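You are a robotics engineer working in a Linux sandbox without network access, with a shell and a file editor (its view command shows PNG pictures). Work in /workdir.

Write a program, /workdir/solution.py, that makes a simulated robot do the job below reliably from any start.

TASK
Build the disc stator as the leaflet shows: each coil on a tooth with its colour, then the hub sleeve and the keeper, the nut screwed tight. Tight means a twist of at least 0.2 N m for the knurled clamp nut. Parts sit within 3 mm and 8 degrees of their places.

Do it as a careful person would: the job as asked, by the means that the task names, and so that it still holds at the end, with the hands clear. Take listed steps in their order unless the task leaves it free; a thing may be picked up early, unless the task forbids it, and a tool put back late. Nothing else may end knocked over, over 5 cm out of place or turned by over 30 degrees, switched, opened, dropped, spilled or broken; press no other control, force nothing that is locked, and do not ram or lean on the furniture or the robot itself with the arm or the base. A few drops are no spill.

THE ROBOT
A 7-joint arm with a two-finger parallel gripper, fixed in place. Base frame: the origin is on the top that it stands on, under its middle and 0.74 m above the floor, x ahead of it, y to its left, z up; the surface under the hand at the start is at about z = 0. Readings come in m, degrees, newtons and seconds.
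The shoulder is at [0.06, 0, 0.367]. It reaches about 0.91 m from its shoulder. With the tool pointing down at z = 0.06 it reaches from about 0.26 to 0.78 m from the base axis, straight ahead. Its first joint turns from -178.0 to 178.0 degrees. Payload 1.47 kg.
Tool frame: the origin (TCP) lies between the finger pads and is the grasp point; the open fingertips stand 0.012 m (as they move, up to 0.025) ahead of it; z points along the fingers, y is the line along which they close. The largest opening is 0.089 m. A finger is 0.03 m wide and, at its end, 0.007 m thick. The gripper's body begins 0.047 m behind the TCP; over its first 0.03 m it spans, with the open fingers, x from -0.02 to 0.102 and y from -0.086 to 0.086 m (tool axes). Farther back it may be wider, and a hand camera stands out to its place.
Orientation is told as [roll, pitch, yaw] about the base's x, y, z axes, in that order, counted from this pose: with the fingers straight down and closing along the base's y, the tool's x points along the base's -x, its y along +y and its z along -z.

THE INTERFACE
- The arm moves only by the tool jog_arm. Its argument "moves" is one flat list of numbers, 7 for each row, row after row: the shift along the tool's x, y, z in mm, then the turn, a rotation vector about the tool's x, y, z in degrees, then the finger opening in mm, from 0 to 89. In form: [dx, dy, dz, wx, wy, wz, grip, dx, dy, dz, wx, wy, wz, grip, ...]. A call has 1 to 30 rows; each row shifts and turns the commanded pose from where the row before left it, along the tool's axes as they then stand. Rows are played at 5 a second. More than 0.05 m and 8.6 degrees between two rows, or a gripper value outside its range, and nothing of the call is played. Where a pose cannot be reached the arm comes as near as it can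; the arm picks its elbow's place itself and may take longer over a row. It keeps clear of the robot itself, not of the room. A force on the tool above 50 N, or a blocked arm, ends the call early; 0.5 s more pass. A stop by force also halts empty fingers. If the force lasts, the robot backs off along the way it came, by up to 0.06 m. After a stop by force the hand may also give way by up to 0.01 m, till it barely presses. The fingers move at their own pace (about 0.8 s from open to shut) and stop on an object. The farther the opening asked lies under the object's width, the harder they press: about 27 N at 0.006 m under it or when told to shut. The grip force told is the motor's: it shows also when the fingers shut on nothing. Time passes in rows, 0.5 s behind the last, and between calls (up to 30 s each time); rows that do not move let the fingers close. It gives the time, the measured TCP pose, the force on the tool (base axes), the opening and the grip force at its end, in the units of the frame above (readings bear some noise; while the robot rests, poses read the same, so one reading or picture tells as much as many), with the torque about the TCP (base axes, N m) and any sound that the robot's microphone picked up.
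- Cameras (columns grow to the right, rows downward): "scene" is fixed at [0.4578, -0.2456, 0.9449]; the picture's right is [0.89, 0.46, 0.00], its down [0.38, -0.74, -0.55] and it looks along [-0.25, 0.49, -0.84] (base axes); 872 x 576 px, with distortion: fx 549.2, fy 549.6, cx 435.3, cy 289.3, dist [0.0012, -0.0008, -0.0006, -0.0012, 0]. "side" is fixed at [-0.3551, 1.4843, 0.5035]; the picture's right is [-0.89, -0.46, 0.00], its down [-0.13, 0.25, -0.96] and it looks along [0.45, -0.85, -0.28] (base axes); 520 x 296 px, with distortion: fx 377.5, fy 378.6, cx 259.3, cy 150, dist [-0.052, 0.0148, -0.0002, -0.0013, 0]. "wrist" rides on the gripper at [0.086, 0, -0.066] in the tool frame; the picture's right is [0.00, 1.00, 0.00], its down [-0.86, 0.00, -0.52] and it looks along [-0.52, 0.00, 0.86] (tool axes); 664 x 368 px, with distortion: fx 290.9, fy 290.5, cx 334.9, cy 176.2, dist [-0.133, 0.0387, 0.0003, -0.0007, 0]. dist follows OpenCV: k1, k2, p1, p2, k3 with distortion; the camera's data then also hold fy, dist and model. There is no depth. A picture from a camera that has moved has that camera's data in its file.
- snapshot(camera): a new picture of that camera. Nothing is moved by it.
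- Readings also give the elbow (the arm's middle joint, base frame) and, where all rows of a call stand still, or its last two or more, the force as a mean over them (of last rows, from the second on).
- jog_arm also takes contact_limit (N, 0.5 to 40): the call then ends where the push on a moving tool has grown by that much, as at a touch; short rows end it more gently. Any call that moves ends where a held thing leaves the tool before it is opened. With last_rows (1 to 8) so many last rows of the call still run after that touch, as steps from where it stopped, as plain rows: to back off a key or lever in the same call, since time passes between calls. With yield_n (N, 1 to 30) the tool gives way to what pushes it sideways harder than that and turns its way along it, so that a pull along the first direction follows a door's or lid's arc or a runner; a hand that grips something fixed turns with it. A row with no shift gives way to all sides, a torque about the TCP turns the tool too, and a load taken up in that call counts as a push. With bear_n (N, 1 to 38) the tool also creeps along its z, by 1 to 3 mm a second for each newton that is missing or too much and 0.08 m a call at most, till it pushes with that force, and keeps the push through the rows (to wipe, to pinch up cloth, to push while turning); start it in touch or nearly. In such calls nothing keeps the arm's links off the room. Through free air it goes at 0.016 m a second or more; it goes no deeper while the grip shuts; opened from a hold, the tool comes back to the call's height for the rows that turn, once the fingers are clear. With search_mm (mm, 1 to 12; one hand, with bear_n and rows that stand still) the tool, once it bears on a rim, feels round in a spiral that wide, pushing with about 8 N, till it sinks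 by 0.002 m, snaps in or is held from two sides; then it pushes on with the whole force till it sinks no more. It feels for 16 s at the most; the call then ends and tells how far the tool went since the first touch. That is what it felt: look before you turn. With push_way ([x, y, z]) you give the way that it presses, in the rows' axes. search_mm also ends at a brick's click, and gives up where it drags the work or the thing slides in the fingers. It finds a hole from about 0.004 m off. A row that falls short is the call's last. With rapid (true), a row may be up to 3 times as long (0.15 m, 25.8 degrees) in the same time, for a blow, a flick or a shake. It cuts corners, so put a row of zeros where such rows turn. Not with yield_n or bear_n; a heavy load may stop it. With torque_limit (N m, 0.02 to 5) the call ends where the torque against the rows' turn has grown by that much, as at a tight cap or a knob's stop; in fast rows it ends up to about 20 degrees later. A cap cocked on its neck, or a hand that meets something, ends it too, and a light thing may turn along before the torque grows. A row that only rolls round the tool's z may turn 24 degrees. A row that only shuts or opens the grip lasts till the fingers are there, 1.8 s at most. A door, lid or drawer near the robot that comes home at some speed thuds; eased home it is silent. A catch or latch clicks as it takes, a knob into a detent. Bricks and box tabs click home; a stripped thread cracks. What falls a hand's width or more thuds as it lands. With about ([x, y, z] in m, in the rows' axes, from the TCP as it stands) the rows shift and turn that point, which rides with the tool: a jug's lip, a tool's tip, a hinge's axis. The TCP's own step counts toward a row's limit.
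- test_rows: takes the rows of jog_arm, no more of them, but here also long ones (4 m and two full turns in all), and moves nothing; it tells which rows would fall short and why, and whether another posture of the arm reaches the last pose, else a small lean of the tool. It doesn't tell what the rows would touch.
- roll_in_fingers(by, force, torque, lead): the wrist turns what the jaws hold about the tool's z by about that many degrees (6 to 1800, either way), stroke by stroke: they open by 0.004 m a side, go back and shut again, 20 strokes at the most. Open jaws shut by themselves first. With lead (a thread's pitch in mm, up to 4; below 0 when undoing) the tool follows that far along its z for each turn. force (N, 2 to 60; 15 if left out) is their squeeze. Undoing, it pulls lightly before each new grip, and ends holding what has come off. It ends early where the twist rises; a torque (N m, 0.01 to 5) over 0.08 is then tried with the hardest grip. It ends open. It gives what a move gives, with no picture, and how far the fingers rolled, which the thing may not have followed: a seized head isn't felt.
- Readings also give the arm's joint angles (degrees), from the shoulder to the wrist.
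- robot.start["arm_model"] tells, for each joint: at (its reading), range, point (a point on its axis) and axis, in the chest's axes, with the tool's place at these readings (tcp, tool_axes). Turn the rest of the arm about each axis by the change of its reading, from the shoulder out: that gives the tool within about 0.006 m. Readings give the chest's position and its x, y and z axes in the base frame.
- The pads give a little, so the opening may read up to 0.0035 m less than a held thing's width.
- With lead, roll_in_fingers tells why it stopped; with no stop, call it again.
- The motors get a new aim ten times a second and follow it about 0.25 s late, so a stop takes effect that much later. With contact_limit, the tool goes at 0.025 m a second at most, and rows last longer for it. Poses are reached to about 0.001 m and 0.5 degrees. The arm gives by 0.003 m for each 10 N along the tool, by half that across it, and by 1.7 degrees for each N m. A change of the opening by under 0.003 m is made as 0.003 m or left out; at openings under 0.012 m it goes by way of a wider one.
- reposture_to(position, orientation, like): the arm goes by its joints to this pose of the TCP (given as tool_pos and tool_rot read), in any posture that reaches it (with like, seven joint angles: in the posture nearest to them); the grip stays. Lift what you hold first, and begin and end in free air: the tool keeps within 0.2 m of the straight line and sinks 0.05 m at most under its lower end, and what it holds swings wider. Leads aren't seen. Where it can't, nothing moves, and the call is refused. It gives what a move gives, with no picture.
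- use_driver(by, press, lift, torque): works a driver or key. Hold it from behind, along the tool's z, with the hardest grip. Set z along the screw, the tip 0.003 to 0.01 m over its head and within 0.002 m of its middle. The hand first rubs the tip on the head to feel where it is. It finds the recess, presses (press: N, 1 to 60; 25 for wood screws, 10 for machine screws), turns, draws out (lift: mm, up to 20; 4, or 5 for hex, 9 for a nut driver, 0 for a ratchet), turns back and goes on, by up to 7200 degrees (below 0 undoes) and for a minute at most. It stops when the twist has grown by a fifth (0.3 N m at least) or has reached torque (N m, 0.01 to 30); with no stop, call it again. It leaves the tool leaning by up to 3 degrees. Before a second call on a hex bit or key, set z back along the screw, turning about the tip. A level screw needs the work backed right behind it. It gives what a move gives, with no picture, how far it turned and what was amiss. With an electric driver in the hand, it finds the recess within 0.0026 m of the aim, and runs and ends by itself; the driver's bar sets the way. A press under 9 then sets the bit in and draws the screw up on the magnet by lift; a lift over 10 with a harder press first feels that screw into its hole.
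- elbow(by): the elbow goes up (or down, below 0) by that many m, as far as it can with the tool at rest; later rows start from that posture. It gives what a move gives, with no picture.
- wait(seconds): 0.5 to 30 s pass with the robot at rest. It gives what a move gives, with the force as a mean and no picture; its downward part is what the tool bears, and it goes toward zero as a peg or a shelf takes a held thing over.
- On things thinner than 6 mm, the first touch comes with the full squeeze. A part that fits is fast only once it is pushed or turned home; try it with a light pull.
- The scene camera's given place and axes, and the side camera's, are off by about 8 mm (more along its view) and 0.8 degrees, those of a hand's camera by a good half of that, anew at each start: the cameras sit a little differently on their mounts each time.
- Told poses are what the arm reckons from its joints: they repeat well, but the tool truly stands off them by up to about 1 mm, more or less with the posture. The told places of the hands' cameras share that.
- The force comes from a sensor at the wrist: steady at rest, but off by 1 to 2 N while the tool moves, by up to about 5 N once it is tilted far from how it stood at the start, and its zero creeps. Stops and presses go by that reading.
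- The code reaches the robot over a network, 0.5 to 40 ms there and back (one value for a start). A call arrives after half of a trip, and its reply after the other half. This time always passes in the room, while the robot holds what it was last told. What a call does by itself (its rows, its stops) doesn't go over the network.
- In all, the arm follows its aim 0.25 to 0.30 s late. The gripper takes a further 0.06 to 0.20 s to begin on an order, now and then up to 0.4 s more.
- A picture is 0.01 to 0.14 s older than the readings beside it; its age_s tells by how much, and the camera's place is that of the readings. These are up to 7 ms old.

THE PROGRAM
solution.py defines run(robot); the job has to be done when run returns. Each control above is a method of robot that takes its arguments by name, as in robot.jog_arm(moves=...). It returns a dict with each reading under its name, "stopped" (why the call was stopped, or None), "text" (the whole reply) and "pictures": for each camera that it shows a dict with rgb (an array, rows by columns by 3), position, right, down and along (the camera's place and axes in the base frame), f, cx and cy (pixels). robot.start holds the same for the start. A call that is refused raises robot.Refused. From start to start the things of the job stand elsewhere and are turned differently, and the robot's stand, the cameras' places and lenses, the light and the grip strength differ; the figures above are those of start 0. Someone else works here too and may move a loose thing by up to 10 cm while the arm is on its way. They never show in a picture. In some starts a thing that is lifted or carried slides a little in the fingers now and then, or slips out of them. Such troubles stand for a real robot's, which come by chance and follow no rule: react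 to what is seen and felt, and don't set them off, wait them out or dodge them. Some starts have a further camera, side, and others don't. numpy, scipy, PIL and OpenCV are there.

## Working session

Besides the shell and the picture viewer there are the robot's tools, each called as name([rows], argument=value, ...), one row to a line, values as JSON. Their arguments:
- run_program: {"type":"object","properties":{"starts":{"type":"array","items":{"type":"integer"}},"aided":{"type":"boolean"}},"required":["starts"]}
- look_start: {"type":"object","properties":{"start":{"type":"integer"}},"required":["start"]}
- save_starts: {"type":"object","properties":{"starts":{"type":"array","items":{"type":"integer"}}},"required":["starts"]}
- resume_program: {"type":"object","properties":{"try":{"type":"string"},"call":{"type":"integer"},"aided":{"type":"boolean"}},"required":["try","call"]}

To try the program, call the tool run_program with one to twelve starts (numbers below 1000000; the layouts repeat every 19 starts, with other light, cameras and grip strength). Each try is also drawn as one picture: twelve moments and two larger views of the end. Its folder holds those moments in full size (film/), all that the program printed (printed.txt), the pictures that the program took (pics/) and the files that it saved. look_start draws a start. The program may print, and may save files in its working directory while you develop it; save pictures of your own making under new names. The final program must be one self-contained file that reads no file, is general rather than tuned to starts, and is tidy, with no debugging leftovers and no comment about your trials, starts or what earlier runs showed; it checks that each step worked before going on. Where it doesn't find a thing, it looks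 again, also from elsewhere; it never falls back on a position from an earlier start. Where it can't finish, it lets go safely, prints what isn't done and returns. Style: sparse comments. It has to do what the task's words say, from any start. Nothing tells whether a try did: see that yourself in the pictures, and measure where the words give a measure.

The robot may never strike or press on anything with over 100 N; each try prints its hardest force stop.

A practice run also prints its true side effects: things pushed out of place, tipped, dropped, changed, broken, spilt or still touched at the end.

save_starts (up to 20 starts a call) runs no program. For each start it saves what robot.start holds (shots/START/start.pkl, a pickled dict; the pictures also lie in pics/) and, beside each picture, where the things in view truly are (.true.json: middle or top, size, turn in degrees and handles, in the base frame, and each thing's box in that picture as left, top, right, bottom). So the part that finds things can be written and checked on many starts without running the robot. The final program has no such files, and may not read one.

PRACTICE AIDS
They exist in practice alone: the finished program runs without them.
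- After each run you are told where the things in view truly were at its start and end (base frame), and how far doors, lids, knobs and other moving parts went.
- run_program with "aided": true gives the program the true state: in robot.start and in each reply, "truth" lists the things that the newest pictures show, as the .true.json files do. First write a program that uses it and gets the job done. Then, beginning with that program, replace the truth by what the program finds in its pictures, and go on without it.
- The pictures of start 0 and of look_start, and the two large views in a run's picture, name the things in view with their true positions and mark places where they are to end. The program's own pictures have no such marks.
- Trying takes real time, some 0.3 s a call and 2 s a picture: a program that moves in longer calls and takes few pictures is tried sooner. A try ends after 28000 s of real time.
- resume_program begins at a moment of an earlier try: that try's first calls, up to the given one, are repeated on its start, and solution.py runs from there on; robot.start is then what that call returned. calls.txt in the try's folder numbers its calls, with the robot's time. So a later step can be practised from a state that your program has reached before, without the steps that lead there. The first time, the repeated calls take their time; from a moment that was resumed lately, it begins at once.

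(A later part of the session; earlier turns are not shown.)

```bash
cd /workdir/src; cat a_head.py b_arm.py c_view.py
```

```text
"""Builds the disc stator: nine coils by colour, the hub sleeve, the keeper and the clamp nut."""
import heapq
from dataclasses import dataclass
from functools import lru_cache

import cv2
import numpy as np
from scipy.ndimage import gaussian_filter1d, median_filter
from scipy.optimize import least_squares
from scipy.spatial.transform import Rotation

rad = np.radians
norm = np.linalg.norm
FLIP = np.diag([1.0, -1.0, -1.0])

# The robot
SHOULDER = np.array([0.06, 0.0, 0.367])
UPPER_ARM, FOREARM, WRIST_BACK, WRIST_ASIDE = 0.2977, 0.3512, 0.247, 0.076
PLATE = np.array([[-0.135, -0.135, 0.075], [0.14, 0.215, 0.10]])
PILLARS = [(0.0, 0.0, 0.12, 0.075), (0.06, 0.0, 0.068, 0.42),
           (-0.10, 0.17, 0.027, 2.0), (-0.10, 0.17, 0.043, 0.115)]  # x, y, radius, top
MAX_TWIST = rad(150)
STAND = np.array([0.0, 0.30, 0.38, 0.0, 0.0, 0.0])

# The things; each one's frame lies in the middle of its underside
LEAFLET_WIDTH, LEAFLET_DEPTH, LEAFLET_RIDGE, LEAFLET_TOP = 0.42, 0.193, 0.153, 0.265
DISC_RADIUS, DISC_FLOOR, TOOTH_TOP, STUD_TOP = 0.085, 0.012, 0.0358, 0.058
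TOOTH_CIRCLE, DOT_CIRCLE, DOT_RADIUS = 0.0595, 0.0634, 0.0075
TOOTH_ANGLES = rad(40.0) * np.arange(9)
COIL_HOLE = np.array([[-0.0145, -0.0075], [0.0145, -0.01807], [0.0145, 0.01807], [-0.0145, 0.0075]])
COIL_RIM, COIL_WALL = 0.00514, 0.0065
NUT_PITCH = 0.00125
COLOURS = ("red", "yellow", "blue")


@dataclass(frozen=True)
class Kind:
    name: str
    count: int
    height: float
    radius: float
    seat: float
    width: float
    face: float = 0.0
    bore: float = 0.0

    @property
    def coil(self):
        return self.name in COLOURS


COILS = [Kind(colour, 3, 0.020, 0.030, DISC_FLOOR, 0.042) for colour in COLOURS]
SLEEVE = Kind("sleeve", 1, 0.020, 0.014, DISC_FLOOR, 0.028, 0.0137, 0.0054)
KEEPER = Kind("keeper", 1, 0.018, 0.0425, 0.032, 0.0334, 0.0167, 0.0046)
NUT = Kind("nut", 1, 0.016, 0.014, 0.050, 0.0275, 0.0135, 0.0046)
KINDS = COILS + [SLEEVE, KEEPER, NUT]


@dataclass(eq=False)
class Part:
    kind: Kind
    pose: np.ndarray
    score: float = 0.0
    staged: bool = False


class Trouble(Exception):
    """A step went wrong and may be tried again."""


class Lost(Trouble):
    """A part cannot be found anywhere."""


# ---------------------------------------------------------------- frames

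def frame(position=(0.0, 0.0, 0.0), rotation=None):
    pose = np.eye(4)
    pose[:3, 3] = position
    if rotation is not None:
        pose[:3, :3] = rotation
    return pose


def turn(vector):
    return cv2.Rodrigues(np.asarray(vector, float))[0]


def flat(x, y, yaw=0.0, z=0.0):
    return frame((x, y, z), turn((0, 0, yaw)))


def nudge(six):
    return frame(six[:3], turn(six[3:]))


def as_six(pose):
    return np.r_[pose[:3, 3], Rotation.from_matrix(pose[:3, :3]).as_rotvec()]


def inverse(pose):
    return frame(-pose[:3, 3] @ pose[:3, :3], pose[:3, :3].T)


def place(pose, points):
    return points @ np.swapaxes(pose[..., :3, :3], -1, -2) + pose[..., None, :3, 3]


def raised(pose, by):
    return frame((0, 0, by)) @ pose


def yaw_of(pose):
    return np.arctan2(pose[1, 0], pose[0, 0])


def tilt_of(pose):
    return np.arccos(min(1.0, abs(pose[2, 2])))


def apart(a, b):
    return norm(a[:2, 3] - b[:2, 3])


def wrap(angle):
    return (angle + np.pi) % (2 * np.pi) - np.pi


def ring(radius, z=0.0, count=24):
    angles = np.linspace(0, 2 * np.pi, count, endpoint=False)
    return np.c_[radius * np.cos(angles), radius * np.sin(angles), np.full(count, z)]


def pose_at(polar):
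    """Tool poses from rows of (bearing, reach, height, twist, lean outward, lean sideways)."""
    bearing, reach, height, twist, outward, sideways = np.atleast_2d(polar).T
    zero = np.zeros_like(bearing)
    rotation = (Rotation.from_rotvec(np.c_[zero, zero, bearing])
                * Rotation.from_rotvec(np.c_[sideways, -outward, zero])
                * Rotation.from_rotvec(np.c_[zero, zero, -twist]))
    poses = np.tile(np.eye(4), (len(bearing), 1, 1))
    poses[:, :3, :3] = rotation.as_matrix() @ FLIP
    poses[:, :3, 3] = np.c_[SHOULDER[0] + reach * np.cos(bearing), reach * np.sin(bearing), height]
    return poses


def polar_of(pose):
    x, y = pose[:2, 3] - SHOULDER[:2]
    bearing = np.arctan2(y, x)
    rotation = turn((0, 0, -bearing)) @ pose[:3, :3] @ FLIP
    lean = np.array([-rotation[1, 2], rotation[0, 2], 0.0])
    lean *= np.arccos(np.clip(rotation[2, 2], -1, 1)) / max(norm(lean), 1e-9)
    twist = -yaw_of(turn(-lean) @ rotation)
    return np.array([bearing, np.hypot(x, y), pose[2, 3], twist, -lean[1], lean[0]])


def sweep(a, b, step=0.04, angle=rad(8)):
    """Poses along the straight line between two polar poses, both ends included."""
    change = b - a
    length = norm([change[0] * max(a[1], b[1]), change[1], change[2]])
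    turning = abs(change[0] - change[3]) + norm(change[4:]) + abs(change[0]) * max(norm(a[4:]), norm(b[4:]))
    return pose_at(np.linspace(a, b, int(max(length / step, turning / angle)) + 2))


# ---------------------------------------------------------------- shapes

def tip_ahead(opening):
    return np.interp(opening, [0, 0.028, 0.042, 0.055, 0.070, 0.089],
                     [0.0243, 0.0248, 0.0237, 0.0219, 0.0184, 0.0121])


def finger_blocks(opening):
    """One finger as stacked sections of (z, half width, inner y, outer y) in tool axes."""
    tip, half = tip_ahead(opening), opening / 2
    knuckle = np.interp(opening, [0, 0.036, 0.056, 0.089], [0.058, 0.069, 0.076, 0.087])
    level = np.interp(opening, [0.036, 0.056, 0.089], [-0.052, -0.058, -0.075])
    return [((tip, 0.015, half, half + 0.008), (tip - 0.030, 0.015, half, half + 0.013)),
            ((tip - 0.030, 0.016, half, half + 0.015), (tip - 0.052, 0.018, half, half + 0.023)),
            ((tip - 0.052, 0.016, half, half + 0.023), (level, 0.008, 0.02, knuckle)),
            ((level, 0.008, 0.02, knuckle), (-0.10, 0.008, 0.02, 0.055))]


def shell(low, high, spacing):
    """Points on the skin between two rectangles, each given as (z, x0, x1, y0, y1)."""
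    def steps(length):
        return np.linspace(0, 1, int(np.ceil(abs(length) / spacing)) + 1)

    points = []
    levels = steps(high[0] - low[0])
    for share in levels:
        z, x0, x1, y0, y1 = np.add(low, share * np.subtract(high, low))
        u, v = np.meshgrid(steps(x1 - x0), steps(y1 - y0))
        keep = (u % 1 == 0) | (v % 1 == 0) | (share == 0)
        points.append(np.c_[x0 + u[keep] * (x1 - x0), y0 + v[keep] * (y1 - y0), np.full(keep.sum(), z)])
    return np.vstack(points)


@lru_cache(maxsize=None)
def hand_points(opening_mm):
    finger = np.vstack([shell((a[0], -a[1], *a[1:]), (b[0], -b[1], *b[1:]), spacing)
                        for (a, b), spacing in zip(finger_blocks(opening_mm / 1000), (0.008, 0.013, 0.02, 0.02))])
    body = [((-0.047, -0.020, 0.020, -0.052, 0.052), (-0.075, -0.024, 0.024, -0.052, 0.052), 0.013),
            ((-0.090, -0.032, 0.032, -0.052, 0.052), (-0.155, -0.038, 0.038, -0.048, 0.048), 0.022),
            ((-0.086, -0.055, -0.032, -0.022, 0.022), (-0.124, -0.055, -0.032, -0.022, 0.022), 0.016),
            ((-0.068, 0.077, 0.111, -0.014, 0.014), (-0.104, 0.077, 0.111, -0.014, 0.014), 0.018),
            ((-0.105, 0.060, 0.095, -0.010, 0.010), (-0.135, 0.037, 0.050, -0.010, 0.010), 0.020)]
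    return np.vstack([finger, finger * (1, -1, 1), ring(0.05, -0.17, 16), ring(0.042, -0.20, 12)]
                     + [shell(*block) for block in body])


def coil_edge(offset, z, count=8, inset=0.1):
    """Points along the four sides of a coil's hole, moved outward, and their normals."""
    points, normals = [], []
    for a, b in zip(COIL_HOLE, np.roll(COIL_HOLE, -1, 0)):
        outward = np.array([b[1] - a[1], a[0] - b[0]]) / norm(b - a)
        for share in np.linspace(inset, 1 - inset, count):
            points.append([*(a + share * (b - a) + offset * outward), z])
            normals.append([*outward, 0.0])
    return np.array(points), np.array(normals)


COIL_SIDES = coil_edge(0.0, 0.0, 1, 0.5)


def beyond_hole(points):
    """How far points in a coil's frame lie outside of its hole."""
    middles, normals = COIL_SIDES
    return (points[..., :2] @ normals[:, :2].T - (middles * normals).sum(1)).max(-1)


@lru_cache(maxsize=None)
def outline(kind):
    if kind.coil:
        return np.vstack([coil_edge(COIL_WALL, z, 4, 0.0)[0] for z in (0.0, kind.height)])
    return np.vstack([ring(kind.radius, 0.0, 16), ring(kind.radius, 0.003, 16), ring(kind.face, kind.height, 16)])


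def part_distance(part, points):
    local = place(inverse(part.pose), points)
    kind, radial, z = part.kind, norm(local[:, :2], axis=1), local[:, 2]
    if kind.coil:
        return np.maximum.reduce([beyond_hole(local) - COIL_WALL, radial - kind.radius, z - kind.height, -z])
    foot, hub = np.maximum(radial - kind.radius, z - 0.004), np.maximum(radial - kind.face, z - kind.height)
    return np.maximum(np.minimum(foot, hub), -z)


def disc_distance(disc, points):
    """Distance to the bare disc: its plate, teeth and stud."""
    x, y, z = place(inverse(disc), points).T
    radial, angle = np.hypot(x, y), (np.arctan2(y, x) + rad(20)) % rad(40) - rad(20)
    tooth = beyond_hole(np.c_[radial * np.cos(angle) - TOOTH_CIRCLE, radial * np.sin(angle)])
    return np.minimum.reduce([np.maximum(radial - DISC_RADIUS, z - DISC_FLOOR), np.maximum(tooth, z - TOOTH_TOP),
                              np.maximum(radial - 0.004, z - STUD_TOP)])


def arm_balls(poses):
    """Middles of balls that cover wrist and forearm with the elbow up, and the shoulder-wrist span."""
    along = poses[:, :3, 2]
    neck = poses[:, :3, 3] - WRIST_BACK * along
    inward = (SHOULDER - neck) * (1, 1, 0)
    inward -= along * (inward * along).sum(1, keepdims=True)
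    wrist = neck + WRIST_ASIDE * inward / norm(inward, axis=1, keepdims=True)
    span = norm(wrist - SHOULDER, axis=1, keepdims=True)
    line = (wrist - SHOULDER) / span
    up = (0, 0, 1) - line * line[:, 2:]
    foot = (span ** 2 + UPPER_ARM ** 2 - FOREARM ** 2) / (2 * span)
    rise = np.sqrt(np.maximum(UPPER_ARM ** 2 - foot ** 2, 0))
    elbow = SHOULDER + foot * line + rise * up / norm(up, axis=1, keepdims=True)
    balls = [neck, (neck + wrist) / 2] + [wrist + share * (elbow - wrist) for share in (0, 0.15, 0.3, 0.5, 0.7)]
    return np.stack(balls, 1), span[:, 0]


# ---------------------------------------------------------------- the arm

class Arm:
    def __init__(self, robot):
        self.robot = robot
        self.opening = 0.089
        self.read(robot.start)

    def read(self, reply):
        self.reply = reply
        rotation = Rotation.from_euler("xyz", reply["tool_rot"], degrees=True).as_matrix()
        self.pose = frame(reply["tool_pos"], rotation @ np.diag([-1.0, 1.0, -1.0]))
        self.width = reply["grip_width"]
        return reply

    def rows(self, poses, opening):
        rows = []
        for a, b in zip(poses, poses[1:]):
            six = as_six(inverse(a) @ b)
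            rows += [*(1000 * six[:3]), *np.degrees(six[3:]), 1000 * opening]
        return [float(value) for value in rows]

    def follow(self, poses, **options):
        """Goes from where the tool is through these poses; tells why it stopped, if it did."""
        for first in range(0, len(poses), 30):
            rows = self.rows([self.pose, *poses[first:first + 30]], self.opening)
            stopped = self.read(self.robot.jog_arm(moves=rows, **options))["stopped"]
            if stopped:
                return stopped
        return None

    def line(self, goal, step=0.03, **options):
        six = as_six(inverse(self.pose) @ goal)
        count = int(max(norm(six[:3]) / step, norm(six[3:]) / rad(8))) + 1
        return self.follow([self.pose @ nudge(six * (i + 1) / count) for i in range(count)], **options)

    def swing(self, polar):
        return self.follow(sweep(polar_of(self.pose), polar)[1:])

    def grip(self, opening):
        self.opening = opening
        self.read(self.robot.jog_arm(moves=[0, 0, 0, 0, 0, 0, 1000 * opening]))

    def screw(self, down, angle, step=rad(8), **options):
        """Moves along and about the tool's z from the commanded pose, which under load is not the measured one."""
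        count = max(1, int(np.ceil(abs(angle) / step)))
        row = [0, 0, 1000 * down / count, 0, 0, float(np.degrees(angle)) / count, 1000 * self.opening]
        return self.read(self.robot.jog_arm(moves=row * count, **options))["stopped"]

    def shortfall(self, poses, opening):
        return self.robot.test_rows(moves=self.rows([self.pose, *poses], opening)).get("would fall short")

    def unfold(self):
        """Rises and draws in from the start pose."""
        self.line(raised(self.pose, max(0.0, STAND[2] - self.pose[2, 3])), step=0.04)
        polar = polar_of(self.pose)
        polar[1] = STAND[1]
        self.line(pose_at(polar)[0], step=0.04)
        self.straighten()

    def straighten(self):
        """Takes the posture with the elbow up and the wrist in mid-range, in free air."""
        bearing = polar_of(self.pose)[0]
        self.read(self.robot.reposture_to(position=self.pose[:3, 3].tolist(),
                                          orientation=[0, 0, float(np.degrees(wrap(bearing + np.pi)))],
                                          like=[float(np.degrees(bearing)), -30, 0, 130, 0, 80, 0]))

    @property
    def skew(self):
        """How far the elbow has wandered from that posture."""
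        return rad(abs(self.reply["joint angles"][2]))


# ---------------------------------------------------------------- pictures

def chroma(rgb):
    logs = np.log(rgb + 4.0)
    return logs[..., ::2] - logs[..., 1:2]


class Camera:
    """What is known about the wrist camera: the error of its mount and the table's colour in it."""

    def __init__(self):
        self.error = np.eye(4)
        self.table = None

    def learn_table(self, rgb):
        pixels = cv2.resize(rgb[:220], None, fx=0.2, fy=0.2, interpolation=cv2.INTER_AREA).reshape(-1, 3)
        pixels = pixels[pixels[:, 1] > 0.55 * np.percentile(pixels[:, 1], 75)]
        tints = chroma(pixels)
        near = norm(tints[:, None] - tints[None, ::10], axis=2) < 0.025
        common = near.sum(0) > 0.3 * near.sum(0).max()
        greenest = np.argmin(np.where(common, tints[::10].sum(1), np.inf))
        self.table = np.median(pixels[norm(tints - tints[::10][greenest], axis=1) < 0.06], axis=0)


class View:
    def __init__(self, camera, picture, tool, opening):
        self.camera, self.tool = camera, tool
        self.rgb = np.asarray(picture["rgb"], np.float32)
        self.told = frame(picture["position"], np.array([picture["right"], picture["down"], picture["along"]]).T)
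        self.focal = np.array([picture["f"], picture.get("fy", picture["f"])])
        self.centre = np.array([picture["cx"], picture["cy"]])
        self.dist = picture.get("dist", (0.0,) * 5)
        self.hidden = [place(tool, np.array([(x, side * y, z) for z, half, inner, outer in block
                                             for x in (-half, half) for y in (inner, outer)]))
                       for side in (1, -1) for block in finger_blocks(opening)[:3]]
        if camera.table is None:
            camera.learn_table(self.rgb)

    @property
    def pose(self):
        return self.told @ self.camera.error

    def project(self, points, pose=None):
        pose = self.pose if pose is None else pose
        local = (points - pose[:3, 3]) @ pose[:3, :3]
        depth = np.maximum(local[..., 2], 0.005)
        x, y = np.clip(local[..., 0] / depth, -4, 4), np.clip(local[..., 1] / depth, -4, 4)
        k1, k2, p1, p2, k3 = self.dist
        r2 = x * x + y * y
        gain = 1 + r2 * (k1 + r2 * (k2 + r2 * k3))
        bent = np.stack([x * gain + 2 * p1 * x * y + p2 * (r2 + 2 * x * x),
                         y * gain + 2 * p2 * x * y + p1 * (r2 + 2 * y * y)], -1)
        return np.where(local[..., 2:] > 0.005, bent * self.focal + self.centre, -1000.0)

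    def clear(self):
        """1 where neither the fingers nor what they hold is in the way."""
        mask = np.ones(self.rgb.shape[:2], np.float32)
        for points in self.hidden:
            cv2.fillConvexPoly(mask, cv2.convexHull(np.round(self.project(points)).astype(np.int32)), 0.0)
        return mask

    @staticmethod
    def sample(image, pixels):
        spots = pixels.astype(np.float32).reshape(len(pixels), -1, 2)
        values = cv2.remap(image, spots, None, cv2.INTER_LINEAR)
        return values.reshape(pixels.shape[:-1] + image.shape[2:])

    def tint(self, rgb):
        return chroma(rgb) - chroma(self.camera.table)

    def bare(self):
        """1 where the picture shows bare table or floor."""
        red, blue = np.moveaxis(self.tint(cv2.GaussianBlur(self.rgb, (0, 0), 1.5)), -1, 0)
        mask = (red + blue < 0.11) & (red - blue < 0.12) & (blue - red < 0.3)
        return cv2.morphologyEx(mask * self.clear(), cv2.MORPH_OPEN, np.ones((5, 5), np.uint8))

    def strength(self, name, rgb):
        """How much of the named thing's look each pixel has."""
        r, g, b = np.moveaxis(rgb / (self.camera.table * np.float32([1.13, 1, 1.13])), -1, 0)
        if name == "red":
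            value = r - g - 1.2 * abs(g - b)
        elif name in ("yellow", "nut"):
            value = g - b - 0.7 * abs(r - g) - 0.04 * g
        elif name == "blue":
            value = 1.5 * (b - np.maximum(r, g))
        elif name == "sleeve":
            value = np.minimum(8 * ((r + b) / 2 - 0.885 * g), g) - 3 * np.maximum(abs(r - b) - 0.06 * g, 0)
        elif name == "keeper":
            value = np.minimum(1 - g, 5 * ((r + b) / (2 * g + 0.01) - 0.885))
        else:
            value = np.minimum(np.maximum.reduce([self.strength(colour, rgb) for colour in COLOURS]), 0.4)
        return np.maximum(value, 0)

    def area(self, z):
        """Corners of the part of the plane at this height that the picture shows well."""
        spots = np.moveaxis(np.mgrid[-1:1:0.02, -1:1:0.02], 0, -1).reshape(-1, 2) * 1.5 * (self.pose[2, 3] - z)
        spots += self.pose[:2, 3]
        pixels = self.project(np.c_[spots, np.full(len(spots), z)])
        spots = spots[((pixels > 0) & (pixels < self.rgb.shape[1::-1])).all(1)]
        return spots.min(0), spots.max(0)
```

```bash
cd /workdir/src; cat c_w_find.py d_room.py
```

```text
# ---------------------------------------------------------------- finding and measuring things

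def circle(radius, z, count, outward=1):
    return ring(radius, z, count), ring(outward, 0.0, count)


def contours(view, kind, pose):
    """Edges of a part's upper faces, as points and normals that lead off the face; one list a face."""
    if kind.coil:
        inner, outward = coil_edge(0.0, kind.height, 10)
        return [[coil_edge(COIL_RIM, kind.height, 10, 0.0), (inner, -outward)]]
    top, outward = circle(kind.face, kind.height, 40)
    bore = circle(kind.bore, kind.height, 20, -1)
    if kind is not KEEPER:
        return [[(top, outward), bore]]
    eye = (inverse(pose) @ view.pose)[:3, 3] * (1, 1, 0)
    facing = outward @ eye / norm(eye)
    flange = outward * kind.radius + np.outer(facing < 0, (0, 0, 0.003))
    return [[bore], [(flange[facing < 0.6], outward[facing < 0.6])]]


DOTS = np.c_[DOT_CIRCLE * np.cos(TOOTH_ANGLES), DOT_CIRCLE * np.sin(TOOTH_ANGLES), np.full(9, TOOTH_TOP)]


def dot_contours(teeth):
    points, normals = circle(DOT_RADIUS, 0.0, 16)
    return [[(points + DOTS[tooth], normals)] for tooth in teeth]


@lru_cache(maxsize=None)
def stencils(kind, cell):
    """Top views of a part's upper face, or with no kind of the disc's dots, for a range of yaws."""
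    half = int((kind.radius + 0.008 if kind else DISC_RADIUS) / cell)
    fine = (np.moveaxis(np.indices((6 * half + 3,) * 2), 0, -1) - 3 * half - 1) * cell / 3
    yaws = range(0, 40, 4) if kind is None else range(0, 360, 12) if kind.coil else [0]
    result = []
    for yaw in rad(yaws):
        spots = fine @ turn((0, 0, yaw))[:2, :2]
        radial = norm(spots, axis=2)
        if kind is None:
            angle = (np.arctan2(spots[..., 1], spots[..., 0]) + rad(20)) % rad(40) - rad(20)
            spots = radial[..., None] * np.dstack([np.cos(angle), np.sin(angle)])
            dots = norm(spots - (DOT_CIRCLE, 0), axis=2) < DOT_RADIUS
            stencil = 1.5 * dots - 0.5 * (beyond_hole(spots - (TOOTH_CIRCLE, 0)) < 0)
        elif kind.coil:
            stencil = (beyond_hole(spots) > 0) & (beyond_hole(spots) < COIL_RIM) & (radial < kind.radius - 0.001)
        else:
            stencil = (radial < kind.radius) & (radial > kind.bore * (kind is not KEEPER))
        result.append((yaw, cv2.resize(stencil.astype(np.float32), (2 * half + 1,) * 2, interpolation=cv2.INTER_AREA)))
    return result


def match(view, kind, near=None, within=0.0, base=0.0, least=0.5, most=6):
    """Poses at which the picture looks like that part (or the disc) standing at height base."""
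    z = base + (TOOTH_TOP if kind is None else 0.003 if kind is KEEPER else kind.height)
    cell = 0.001 if view.pose[2, 3] < 0.25 and kind not in (None, KEEPER) else 0.002
    shapes = stencils(kind, cell)
    half = len(shapes[0][1]) // 2
    low, high = view.area(z) if near is None else (near[:2, 3] - within, near[:2, 3] + within)
    low, high = low - (half + 1) * cell, high + (half + 1) * cell
    spots = np.moveaxis(np.mgrid[low[0]:high[0]:cell, low[1]:high[1]:cell, z:z + 1][..., 0], 0, -1)
    image = view.strength(kind.name if kind else "dots", cv2.GaussianBlur(view.rgb, (0, 0), 0.8)) * view.clear()
    image = view.sample(image.astype(np.float32), view.project(spots))
    image += np.random.default_rng(0).normal(0, 0.02, image.shape).astype(np.float32)
    scores = np.array([cv2.matchTemplate(image, stencil, cv2.TM_CCOEFF_NORMED) for _, stencil in shapes])
    best, found = scores.max(0), []
    while len(found) < most and best.max() > least:
        i, j = np.unravel_index(best.argmax(), best.shape)
        found.append((best[i, j], flat(*spots[i + half, j + half, :2], shapes[scores[:, i, j].argmax()][0], base)))
        cv2.circle(best, (int(j), int(i)), int(half * 0.9), 0.0, -1)
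    return found


def trace(view, faces, pose, reach):
    """Looks along each edge point's normal for where the colour of its face ends."""
    steps = np.arange(-reach - 3, reach + 3.01, 0.25)
    clear, found = view.clear(), []
    for face in faces:
        points, normals = (np.vstack(arrays) for arrays in zip(*face))
        pixels = view.project(place(pose, points))
        along = view.project(place(pose, points + 1e-4 * np.cross((0, 0, 1), normals))) - pixels
        along /= np.maximum(norm(along, axis=1, keepdims=True), 1e-9)
        inside = view.project(place(pose, points - 0.0025 * normals))
        across = along[:, ::-1] * (1, -1)
        across *= np.sign((across * (pixels - inside)).sum(1, keepdims=True))
        shown = view.sample(clear, inside) > 0.5
        shown &= ((pixels > reach + 3) & (pixels < np.array(clear.shape[::-1]) - reach - 4)).all(1)
        if shown.sum() < 6:
            continue
        lines = pixels[:, None] + steps[:, None] * across[:, None]
        profile = np.mean([view.sample(view.rgb, lines + shift * along[:, None]) for shift in (-1, 0, 1)], axis=0)
        colours = view.sample(view.rgb, inside)
        colour = np.median(colours[shown], axis=0) if reach > 3 else median_filter(colours, (3, 1))[:, None]
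        unlike = norm(gaussian_filter1d(profile, 2.0, axis=1) - colour, axis=2)
        rise = unlike[:, 16:-8] - unlike[:, 8:-16]
        before, after = unlike[:, 2:-22], unlike[:, 22:-2]
        peak = np.zeros(rise.shape, bool)
        peak[:, 1:-1] = (rise[:, 1:-1] >= rise[:, :-2]) & (rise[:, 1:-1] > rise[:, 2:])
        merit = peak * rise * np.exp(-(2 * before / (after + 1)) ** 2)
        pick = merit.argmax(1)
        weight = np.clip(merit.max(1) / 15 - 0.15, 0, 1)
        found.append([array[shown] for array in (points, pixels + steps[12:-12][pick, None] * across, across, weight)])
    return [np.concatenate(arrays) for arrays in zip(*found)]


@dataclass
class Fit:
    pose: np.ndarray
    quality: float = 0.0
    edges: list = None


def misfit(view, edges, pose, camera_pose=None):
    points, pixels, across, _ = edges
    return ((view.project(place(pose, points), camera_pose) - pixels) * across).sum(1)


def fit(view, faces, guess, spread, slack=0.003):
    """Refines a pose on the picture's edges; spread tells how far each of its six values may stray."""
    six, edges, quality = np.zeros(6), None, 0.0
    widest = max(4.0, slack * view.focal[0] / norm(view.pose[:3, 3] - guess[:3, 3]))
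    for reach in [*np.round(np.geomspace(widest, 2, 3 + int(widest / 5))), 2]:
        edges = trace(view, faces, guess @ nudge(six), reach)
        if not edges:
            return Fit(guess)
        for _ in range(4):
            error = misfit(view, edges, guess @ nudge(six))
            slopes = np.array([misfit(view, edges, guess @ nudge(six + step)) - error for step in 1e-5 * np.eye(6)]) / 1e-5
            weight = edges[3] / (1 + (error / (0.3 * reach)) ** 2) ** 2
            six -= np.linalg.solve((slopes * weight) @ slopes.T + np.diag(spread ** -2.0),
                                   (slopes * weight) @ error + six * spread ** -2.0)
        agree = (abs(misfit(view, edges, guess @ nudge(six))) < 1.0) & (edges[3] > 0.1)
        quality = agree.sum() / max(len(agree), 0.7 * sum(len(points) for face in faces for points, _ in face))
    return Fit(guess @ nudge(six), quality, edges)


STANDING = np.array([0.02, 0.02, 1e-5, 1e-4, 1e-4, 0.5])
LOOSE = np.array([0.02, 0.02, 0.005, 0.02, 0.02, 0.5])


def bare_around(view, bare, kind, pose):
    """The share of a line round the part's silhouette that shows bare table."""
    pixels = view.project(place(pose, outline(kind)))
    hull = cv2.convexHull(pixels.astype(np.float32))[:, 0]
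    line = np.vstack([np.linspace(a, b, int(norm(b - a)) + 2) for a, b in zip(hull, np.roll(hull, 1, 0))])
    away = line - pixels.mean(0)
    line += away * (0.15 + 5 / norm(away, axis=1, keepdims=True))
    return view.sample(bare, line).sum() / max(view.sample(view.clear(), line).sum(), 0.6 * len(line))


def find_parts(view, kind, near=None, within=0.0):
    """Parts of one kind that stand on the table in this picture, best first."""
    bare, parts = view.bare(), []
    for likeness, pose in match(view, kind, near, within):
        around = bare_around(view, bare, kind, pose)
        if around > 0.3:
            result = fit(view, contours(view, kind, pose), pose, STANDING)
            parts.append(Part(kind, result.pose, likeness * result.quality * min(1.0, 0.4 + around)))
    return sorted(parts, key=lambda part: -part.score)


def dot_colours(view, disc):
    """For each tooth, how strongly its dot shows each colour; zeros where it is hidden."""
    pixels = view.project(place(disc, (DOTS[:, None] + ring(0.003, 0.0, 8)).reshape(-1, 3)))
    rgb, clear = view.sample(view.rgb, pixels), view.sample(view.clear(), pixels)
    return np.array([np.percentile((view.strength(name, rgb) * clear).reshape(9, 8), 20, axis=1) for name in COLOURS]).T


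def fit_disc(view, guess, spread):
    teeth = np.flatnonzero(dot_colours(view, guess).max(1) > 0.1)
    return fit(view, dot_contours(teeth), guess, spread) if len(teeth) >= 3 else Fit(guess)


def find_disc(view, near=None, within=0.0):
    """The best fit of the disc in this picture, its yaw known up to a tooth."""
    fits = [Fit(np.eye(4))]
    for _, pose in match(view, None, near, within, least=0.15, most=3):
        result = fit_disc(view, pose, LOOSE)
        if result.edges:
            result.quality *= len(result.edges[0]) / 144
            fits.append(result)
    return max(fits, key=lambda result: result.quality)


# ---------------------------------------------------------------- the room

class Room:
    """Free space as the pictures have proved it; whatever is unproved counts as an obstacle."""
    CELL, CORNER, SIZE = 0.005, np.array([-0.7, -1.0]), (360, 400)
    LEVELS = (0.0, 0.03, 0.06, 0.12, 0.20, 0.30)

    def __init__(self):
        self.cells = np.moveaxis(np.indices(self.SIZE), 0, -1) * self.CELL + self.CORNER
        self.free = np.zeros((len(self.LEVELS), *self.SIZE), bool)
        self.table = np.zeros(self.SIZE, bool)
        self.gaps = None
        self.leaflet = None
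        self.disc = None
        self.parts = []
        self.fitted = []

    def carve(self, view):
        bright = cv2.blur(view.rgb[..., 1], (5, 5)) > 0.65 * view.camera.table[1]
        layers = np.dstack([view.bare(), bright]).astype(np.float32)
        distance = norm(self.cells - view.pose[:2, 3], axis=2)
        for level, z in enumerate(self.LEVELS):
            if z < view.pose[2, 3] - 0.08:
                seen = view.sample(layers, view.project(np.dstack([self.cells, np.full(self.SIZE, z)]))) > 0.9
                seen &= distance[..., None] < 2.2 * (view.pose[2, 3] - z)
                self.free[level:] |= seen[..., 0]
                self.table |= seen.all(2) & (level == 0)
        self.gaps = None

    def index(self, points):
        cell = np.round((points[..., :2] - self.CORNER) / self.CELL).astype(int)
        return np.clip(cell[..., 0], 0, self.SIZE[0] - 1), np.clip(cell[..., 1], 0, self.SIZE[1] - 1)

    def find_leaflet(self):
        """Finds the leaflet's foot: a straight edge of its width with bare table ahead and at both ends."""
        table = self.free[0].astype(np.float32)
        half = LEAFLET_WIDTH / 2
        spots = np.moveaxis(np.indices((340, 340)), 0, -1) * self.CELL - 0.85

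        def mean(total, u0, u1, v0, v1):
            u0, u1, v0, v1 = (60 + int(round(value / self.CELL)) for value in (u0, u1, v0, v1))
            box = [total[u:u + 340, v:v + 340] for u in (u0, u1) for v in (v0, v1)]
            return (box[0] - box[1] - box[2] + box[3]) / ((u1 - u0) * (v1 - v0))

        best = 0.0
        for yaw in rad(np.arange(-180, 180, 2.0)):
            world = spots @ turn((0, 0, yaw))[:2, :2].T + (0.2, 0.0)
            total = cv2.integral(np.pad(table[self.index(world)], 60))
            ahead = mean(total, -0.015, 0, -half, half)
            foot = 1 - mean(total, 0, 0.015, -half, half)
            body = 1 - mean(total, 0.015, LEAFLET_RIDGE, -half, half)
            ends = [mean(total, 0, 0.02, v, v + 0.05) for v in (-half - 0.05, half)]
            score = ahead * foot * body ** 2 * np.minimum(*ends) ** 0.3 * (ends[0] + ends[1]) ** 0.1
            if score.max() > max(best, 0.62):
                best = score.max()
                spot = world[np.unravel_index(score.argmax(), score.shape)]
                self.leaflet = flat(*spot, yaw) @ frame((-self.CELL / 2, -self.CELL / 2, 0))
        self.gaps = None
        return best

    def leaflet_distance(self, points):
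        u, v, z = np.moveaxis(place(inverse(self.leaflet), points), -1, 0)
        face = (LEAFLET_RIDGE * z - LEAFLET_TOP * u) / np.hypot(LEAFLET_RIDGE, LEAFLET_TOP)
        return np.maximum.reduce([face, abs(v) - LEAFLET_WIDTH / 2, u - LEAFLET_DEPTH, z - LEAFLET_TOP])

    def excuse(self, pose, radius):
        """Takes a known thing out of the map, as it has a model of its own."""
        self.free[:, norm(self.cells - pose[:2, 3], axis=2) < radius] = True
        self.gaps = None

    def measure_gaps(self):
        known = ((self.cells > PLATE[0, :2] - 0.025) & (self.cells < PLATE[1, :2] + 0.025)).all(2)
        if self.leaflet is not None:
            known |= self.leaflet_distance(np.dstack([self.cells, np.zeros(self.SIZE)])) < 0.02
        self.gaps = []
        for z, free in zip(self.LEVELS, self.free):
            speck = np.ones((3, 3) if z < 0.1 else (13, 13), np.uint8)
            blocked = cv2.morphologyEx((~free & ~known).astype(np.uint8), cv2.MORPH_OPEN, speck)
            self.gaps.append(cv2.distanceTransform(1 - blocked, cv2.DIST_L2, 5) * self.CELL)

    def fixed_distance(self, points):
        """Distance to the leaflet and to all that is not known to be free."""
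        if self.gaps is None:
            self.measure_gaps()
        cell, z = self.index(points), points[:, 2]
        distances = [np.maximum(gap[cell], z - top) for gap, top in zip(self.gaps, self.LEVELS[1:] + (9.0,))]
        if self.leaflet is not None:
            distances.append(self.leaflet_distance(points) - 0.003)
        return np.minimum.reduce(distances)

    def distance(self, points, disc="rough", skip=None):
        """Distance to everything, with the disc as a "rough" drum, "fine" with all that is on it, or left out."""
        distance = self.fixed_distance(points)
        outside = np.maximum(PLATE[0] - points, points - PLATE[1])
        distance = np.minimum(distance, norm(np.maximum(outside, 0), axis=1) + np.minimum(outside.max(1), 0))
        pillars, parts = list(PILLARS), list(self.parts)
        if disc == "rough" and self.disc is not None:
            x, y = self.disc[:2, 3]
            pillars += [(x, y, DISC_RADIUS, TOOTH_TOP), (x, y, 0.018, STUD_TOP)]
        elif disc == "fine":
            distance = np.minimum(distance, disc_distance(self.disc, points))
            parts += [Part(kind, self.seat(kind, slot)) for kind, slot in self.fitted]
        for x, y, radius, top in pillars:
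            aside = np.hypot(points[:, 0] - x, points[:, 1] - y) - radius
            distance = np.minimum(distance, np.maximum(aside, points[:, 2] - top))
        low = np.flatnonzero(points[:, 2] < 0.06 + max((part.pose[2, 3] for part in parts), default=0.0))
        for part in parts:
            near = low[norm(points[low, :2] - part.pose[:2, 3], axis=1) < 0.08]
            if part is not skip and len(near):
                distance[near] = np.minimum(distance[near], part_distance(part, points[near]))
        return distance

    def seat(self, kind, slot, disc=None):
        """Where a part belongs; slot is the tooth for a coil and a free angle for the others."""
        disc = self.disc if disc is None else disc
        if kind.coil:
            return disc @ flat(0, 0, TOOTH_ANGLES[slot]) @ flat(TOOTH_CIRCLE, 0, 0, kind.seat)
        return disc @ flat(0, 0, slot, kind.seat)

    def open_table(self):
        """For each cell, how far it is from there to the nearest thing or edge of the table."""
        table = cv2.morphologyEx(self.table.astype(np.uint8), cv2.MORPH_CLOSE, np.ones((21, 21), np.uint8))
        space = cv2.distanceTransform(table, cv2.DIST_L2, 5) * self.CELL
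        spots = self.cells[table > 0]
        things = [self.distance(np.c_[spots, np.full(len(spots), z)]) for z in (0.01, 0.09)]
        things[1] = np.where(things[1] < 0.02, 0.0, np.inf)
        space[table > 0] = np.minimum.reduce([space[table > 0] - 0.02, *things])
        return space

    def clearance(self, poses, points, **options):
        """For each tool pose, the least room around the given tool points and the arm; -1 if out of reach."""
        poses = np.reshape(poses, (-1, 4, 4))
        balls, span = arm_balls(poses)
        hand = self.distance(place(poses, points).reshape(-1, 3), **options).reshape(len(poses), -1).min(1)
        arm = self.fixed_distance(balls.reshape(-1, 3)).reshape(len(poses), -1).min(1) - 0.05
        return np.where((span > 0.135) & (span < 0.644), np.minimum(hand, arm), -1.0)

    def route(self, start, goal, points, carrying=False):
        """The cheapest chain of polar poses from start to goal with room to spare, or None.

        A part is carried low and over bare table as far as that can be done."""
        ends = self.clearance(pose_at([start, goal]), points)
        nodes, margins = [start, goal], list(np.minimum(0.015, ends - 0.002))
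        for end in (start, goal):
            for height in {end[2], *(z for z in (0.075, 0.11, 0.16, 0.38) if z > end[2] + 0.01)}:
                for reach in {end[1], end[1] + 0.05, max(end[1] - 0.08, 0.2), 0.2, 0.3, 0.42}:
                    nodes += [np.r_[end[0], reach, height, end[3:]], np.r_[end[0], reach, height, 0, 0, 0]]
                for shift in (-0.07, 0.07):
                    nodes.append(np.r_[end[0] + shift / end[1], end[1], height, end[3] + shift / end[1], end[4:]])
            for spot in place(self.disc, ring(DISC_RADIUS + 0.06, 0.0, 12)) if carrying else ():
                nodes += [np.r_[polar_of(frame(spot))[:2], height, end[3:]] for height in (start[2], goal[2] + 0.005)]
        room = self.clearance(pose_at(nodes[2:]), points)
        nodes = np.array(nodes[:2] + [node for node, free in zip(nodes[2:], room) if free > 0.009])
        margins += list(np.minimum(0.015, room[room > 0.009] - 0.002))

        first, change = nodes[:, None], nodes[None] - nodes[:, None]
        middle = first + change / 2
        length = norm([change[..., 0] * middle[..., 1], change[..., 1], change[..., 2]], axis=0)
        plain = length + 0.2 * (abs(change[..., 0] - change[..., 3]) + norm(change[..., 4:], axis=2)) + 0.1
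        cost = plain.copy()
        if carrying:
            bearing, reach = (first[..., i] + np.linspace(0.03, 0.97, 16)[:, None, None] * change[..., i] for i in (0, 1))
            below = np.stack([SHOULDER[0] + reach * np.cos(bearing), reach * np.sin(bearing)], -1)
            risk = np.clip(1.3 - self.open_table() / 0.035, 0, 1)[self.index(below)].mean(0)
            cost += length * (12 * np.maximum(middle[..., 2] - 0.05, 0) + 8 * risk)

        queue, done = [(0.0, 0.0, (0,))], set()
        while queue:
            _, spent, chain = heapq.heappop(queue)
            last = chain[-1]
            if last in done:
                continue
            if len(chain) > 1:
                room = self.clearance(sweep(nodes[chain[-2]], nodes[last], 0.015, rad(8)), points)
                if room.min() < min(margins[chain[-2]], margins[last]):
                    continue
            if last == 1:
                return nodes[list(chain[1:])]
            done.add(last)
            for other in set(range(len(nodes))) - done:
                total = spent + cost[last, other]
                if len(chain) < 6 or other == 1:
                    heapq.heappush(queue, (total + (other != 1) * 1.3 * plain[other, 1], total, chain + (other,)))
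        return None
```

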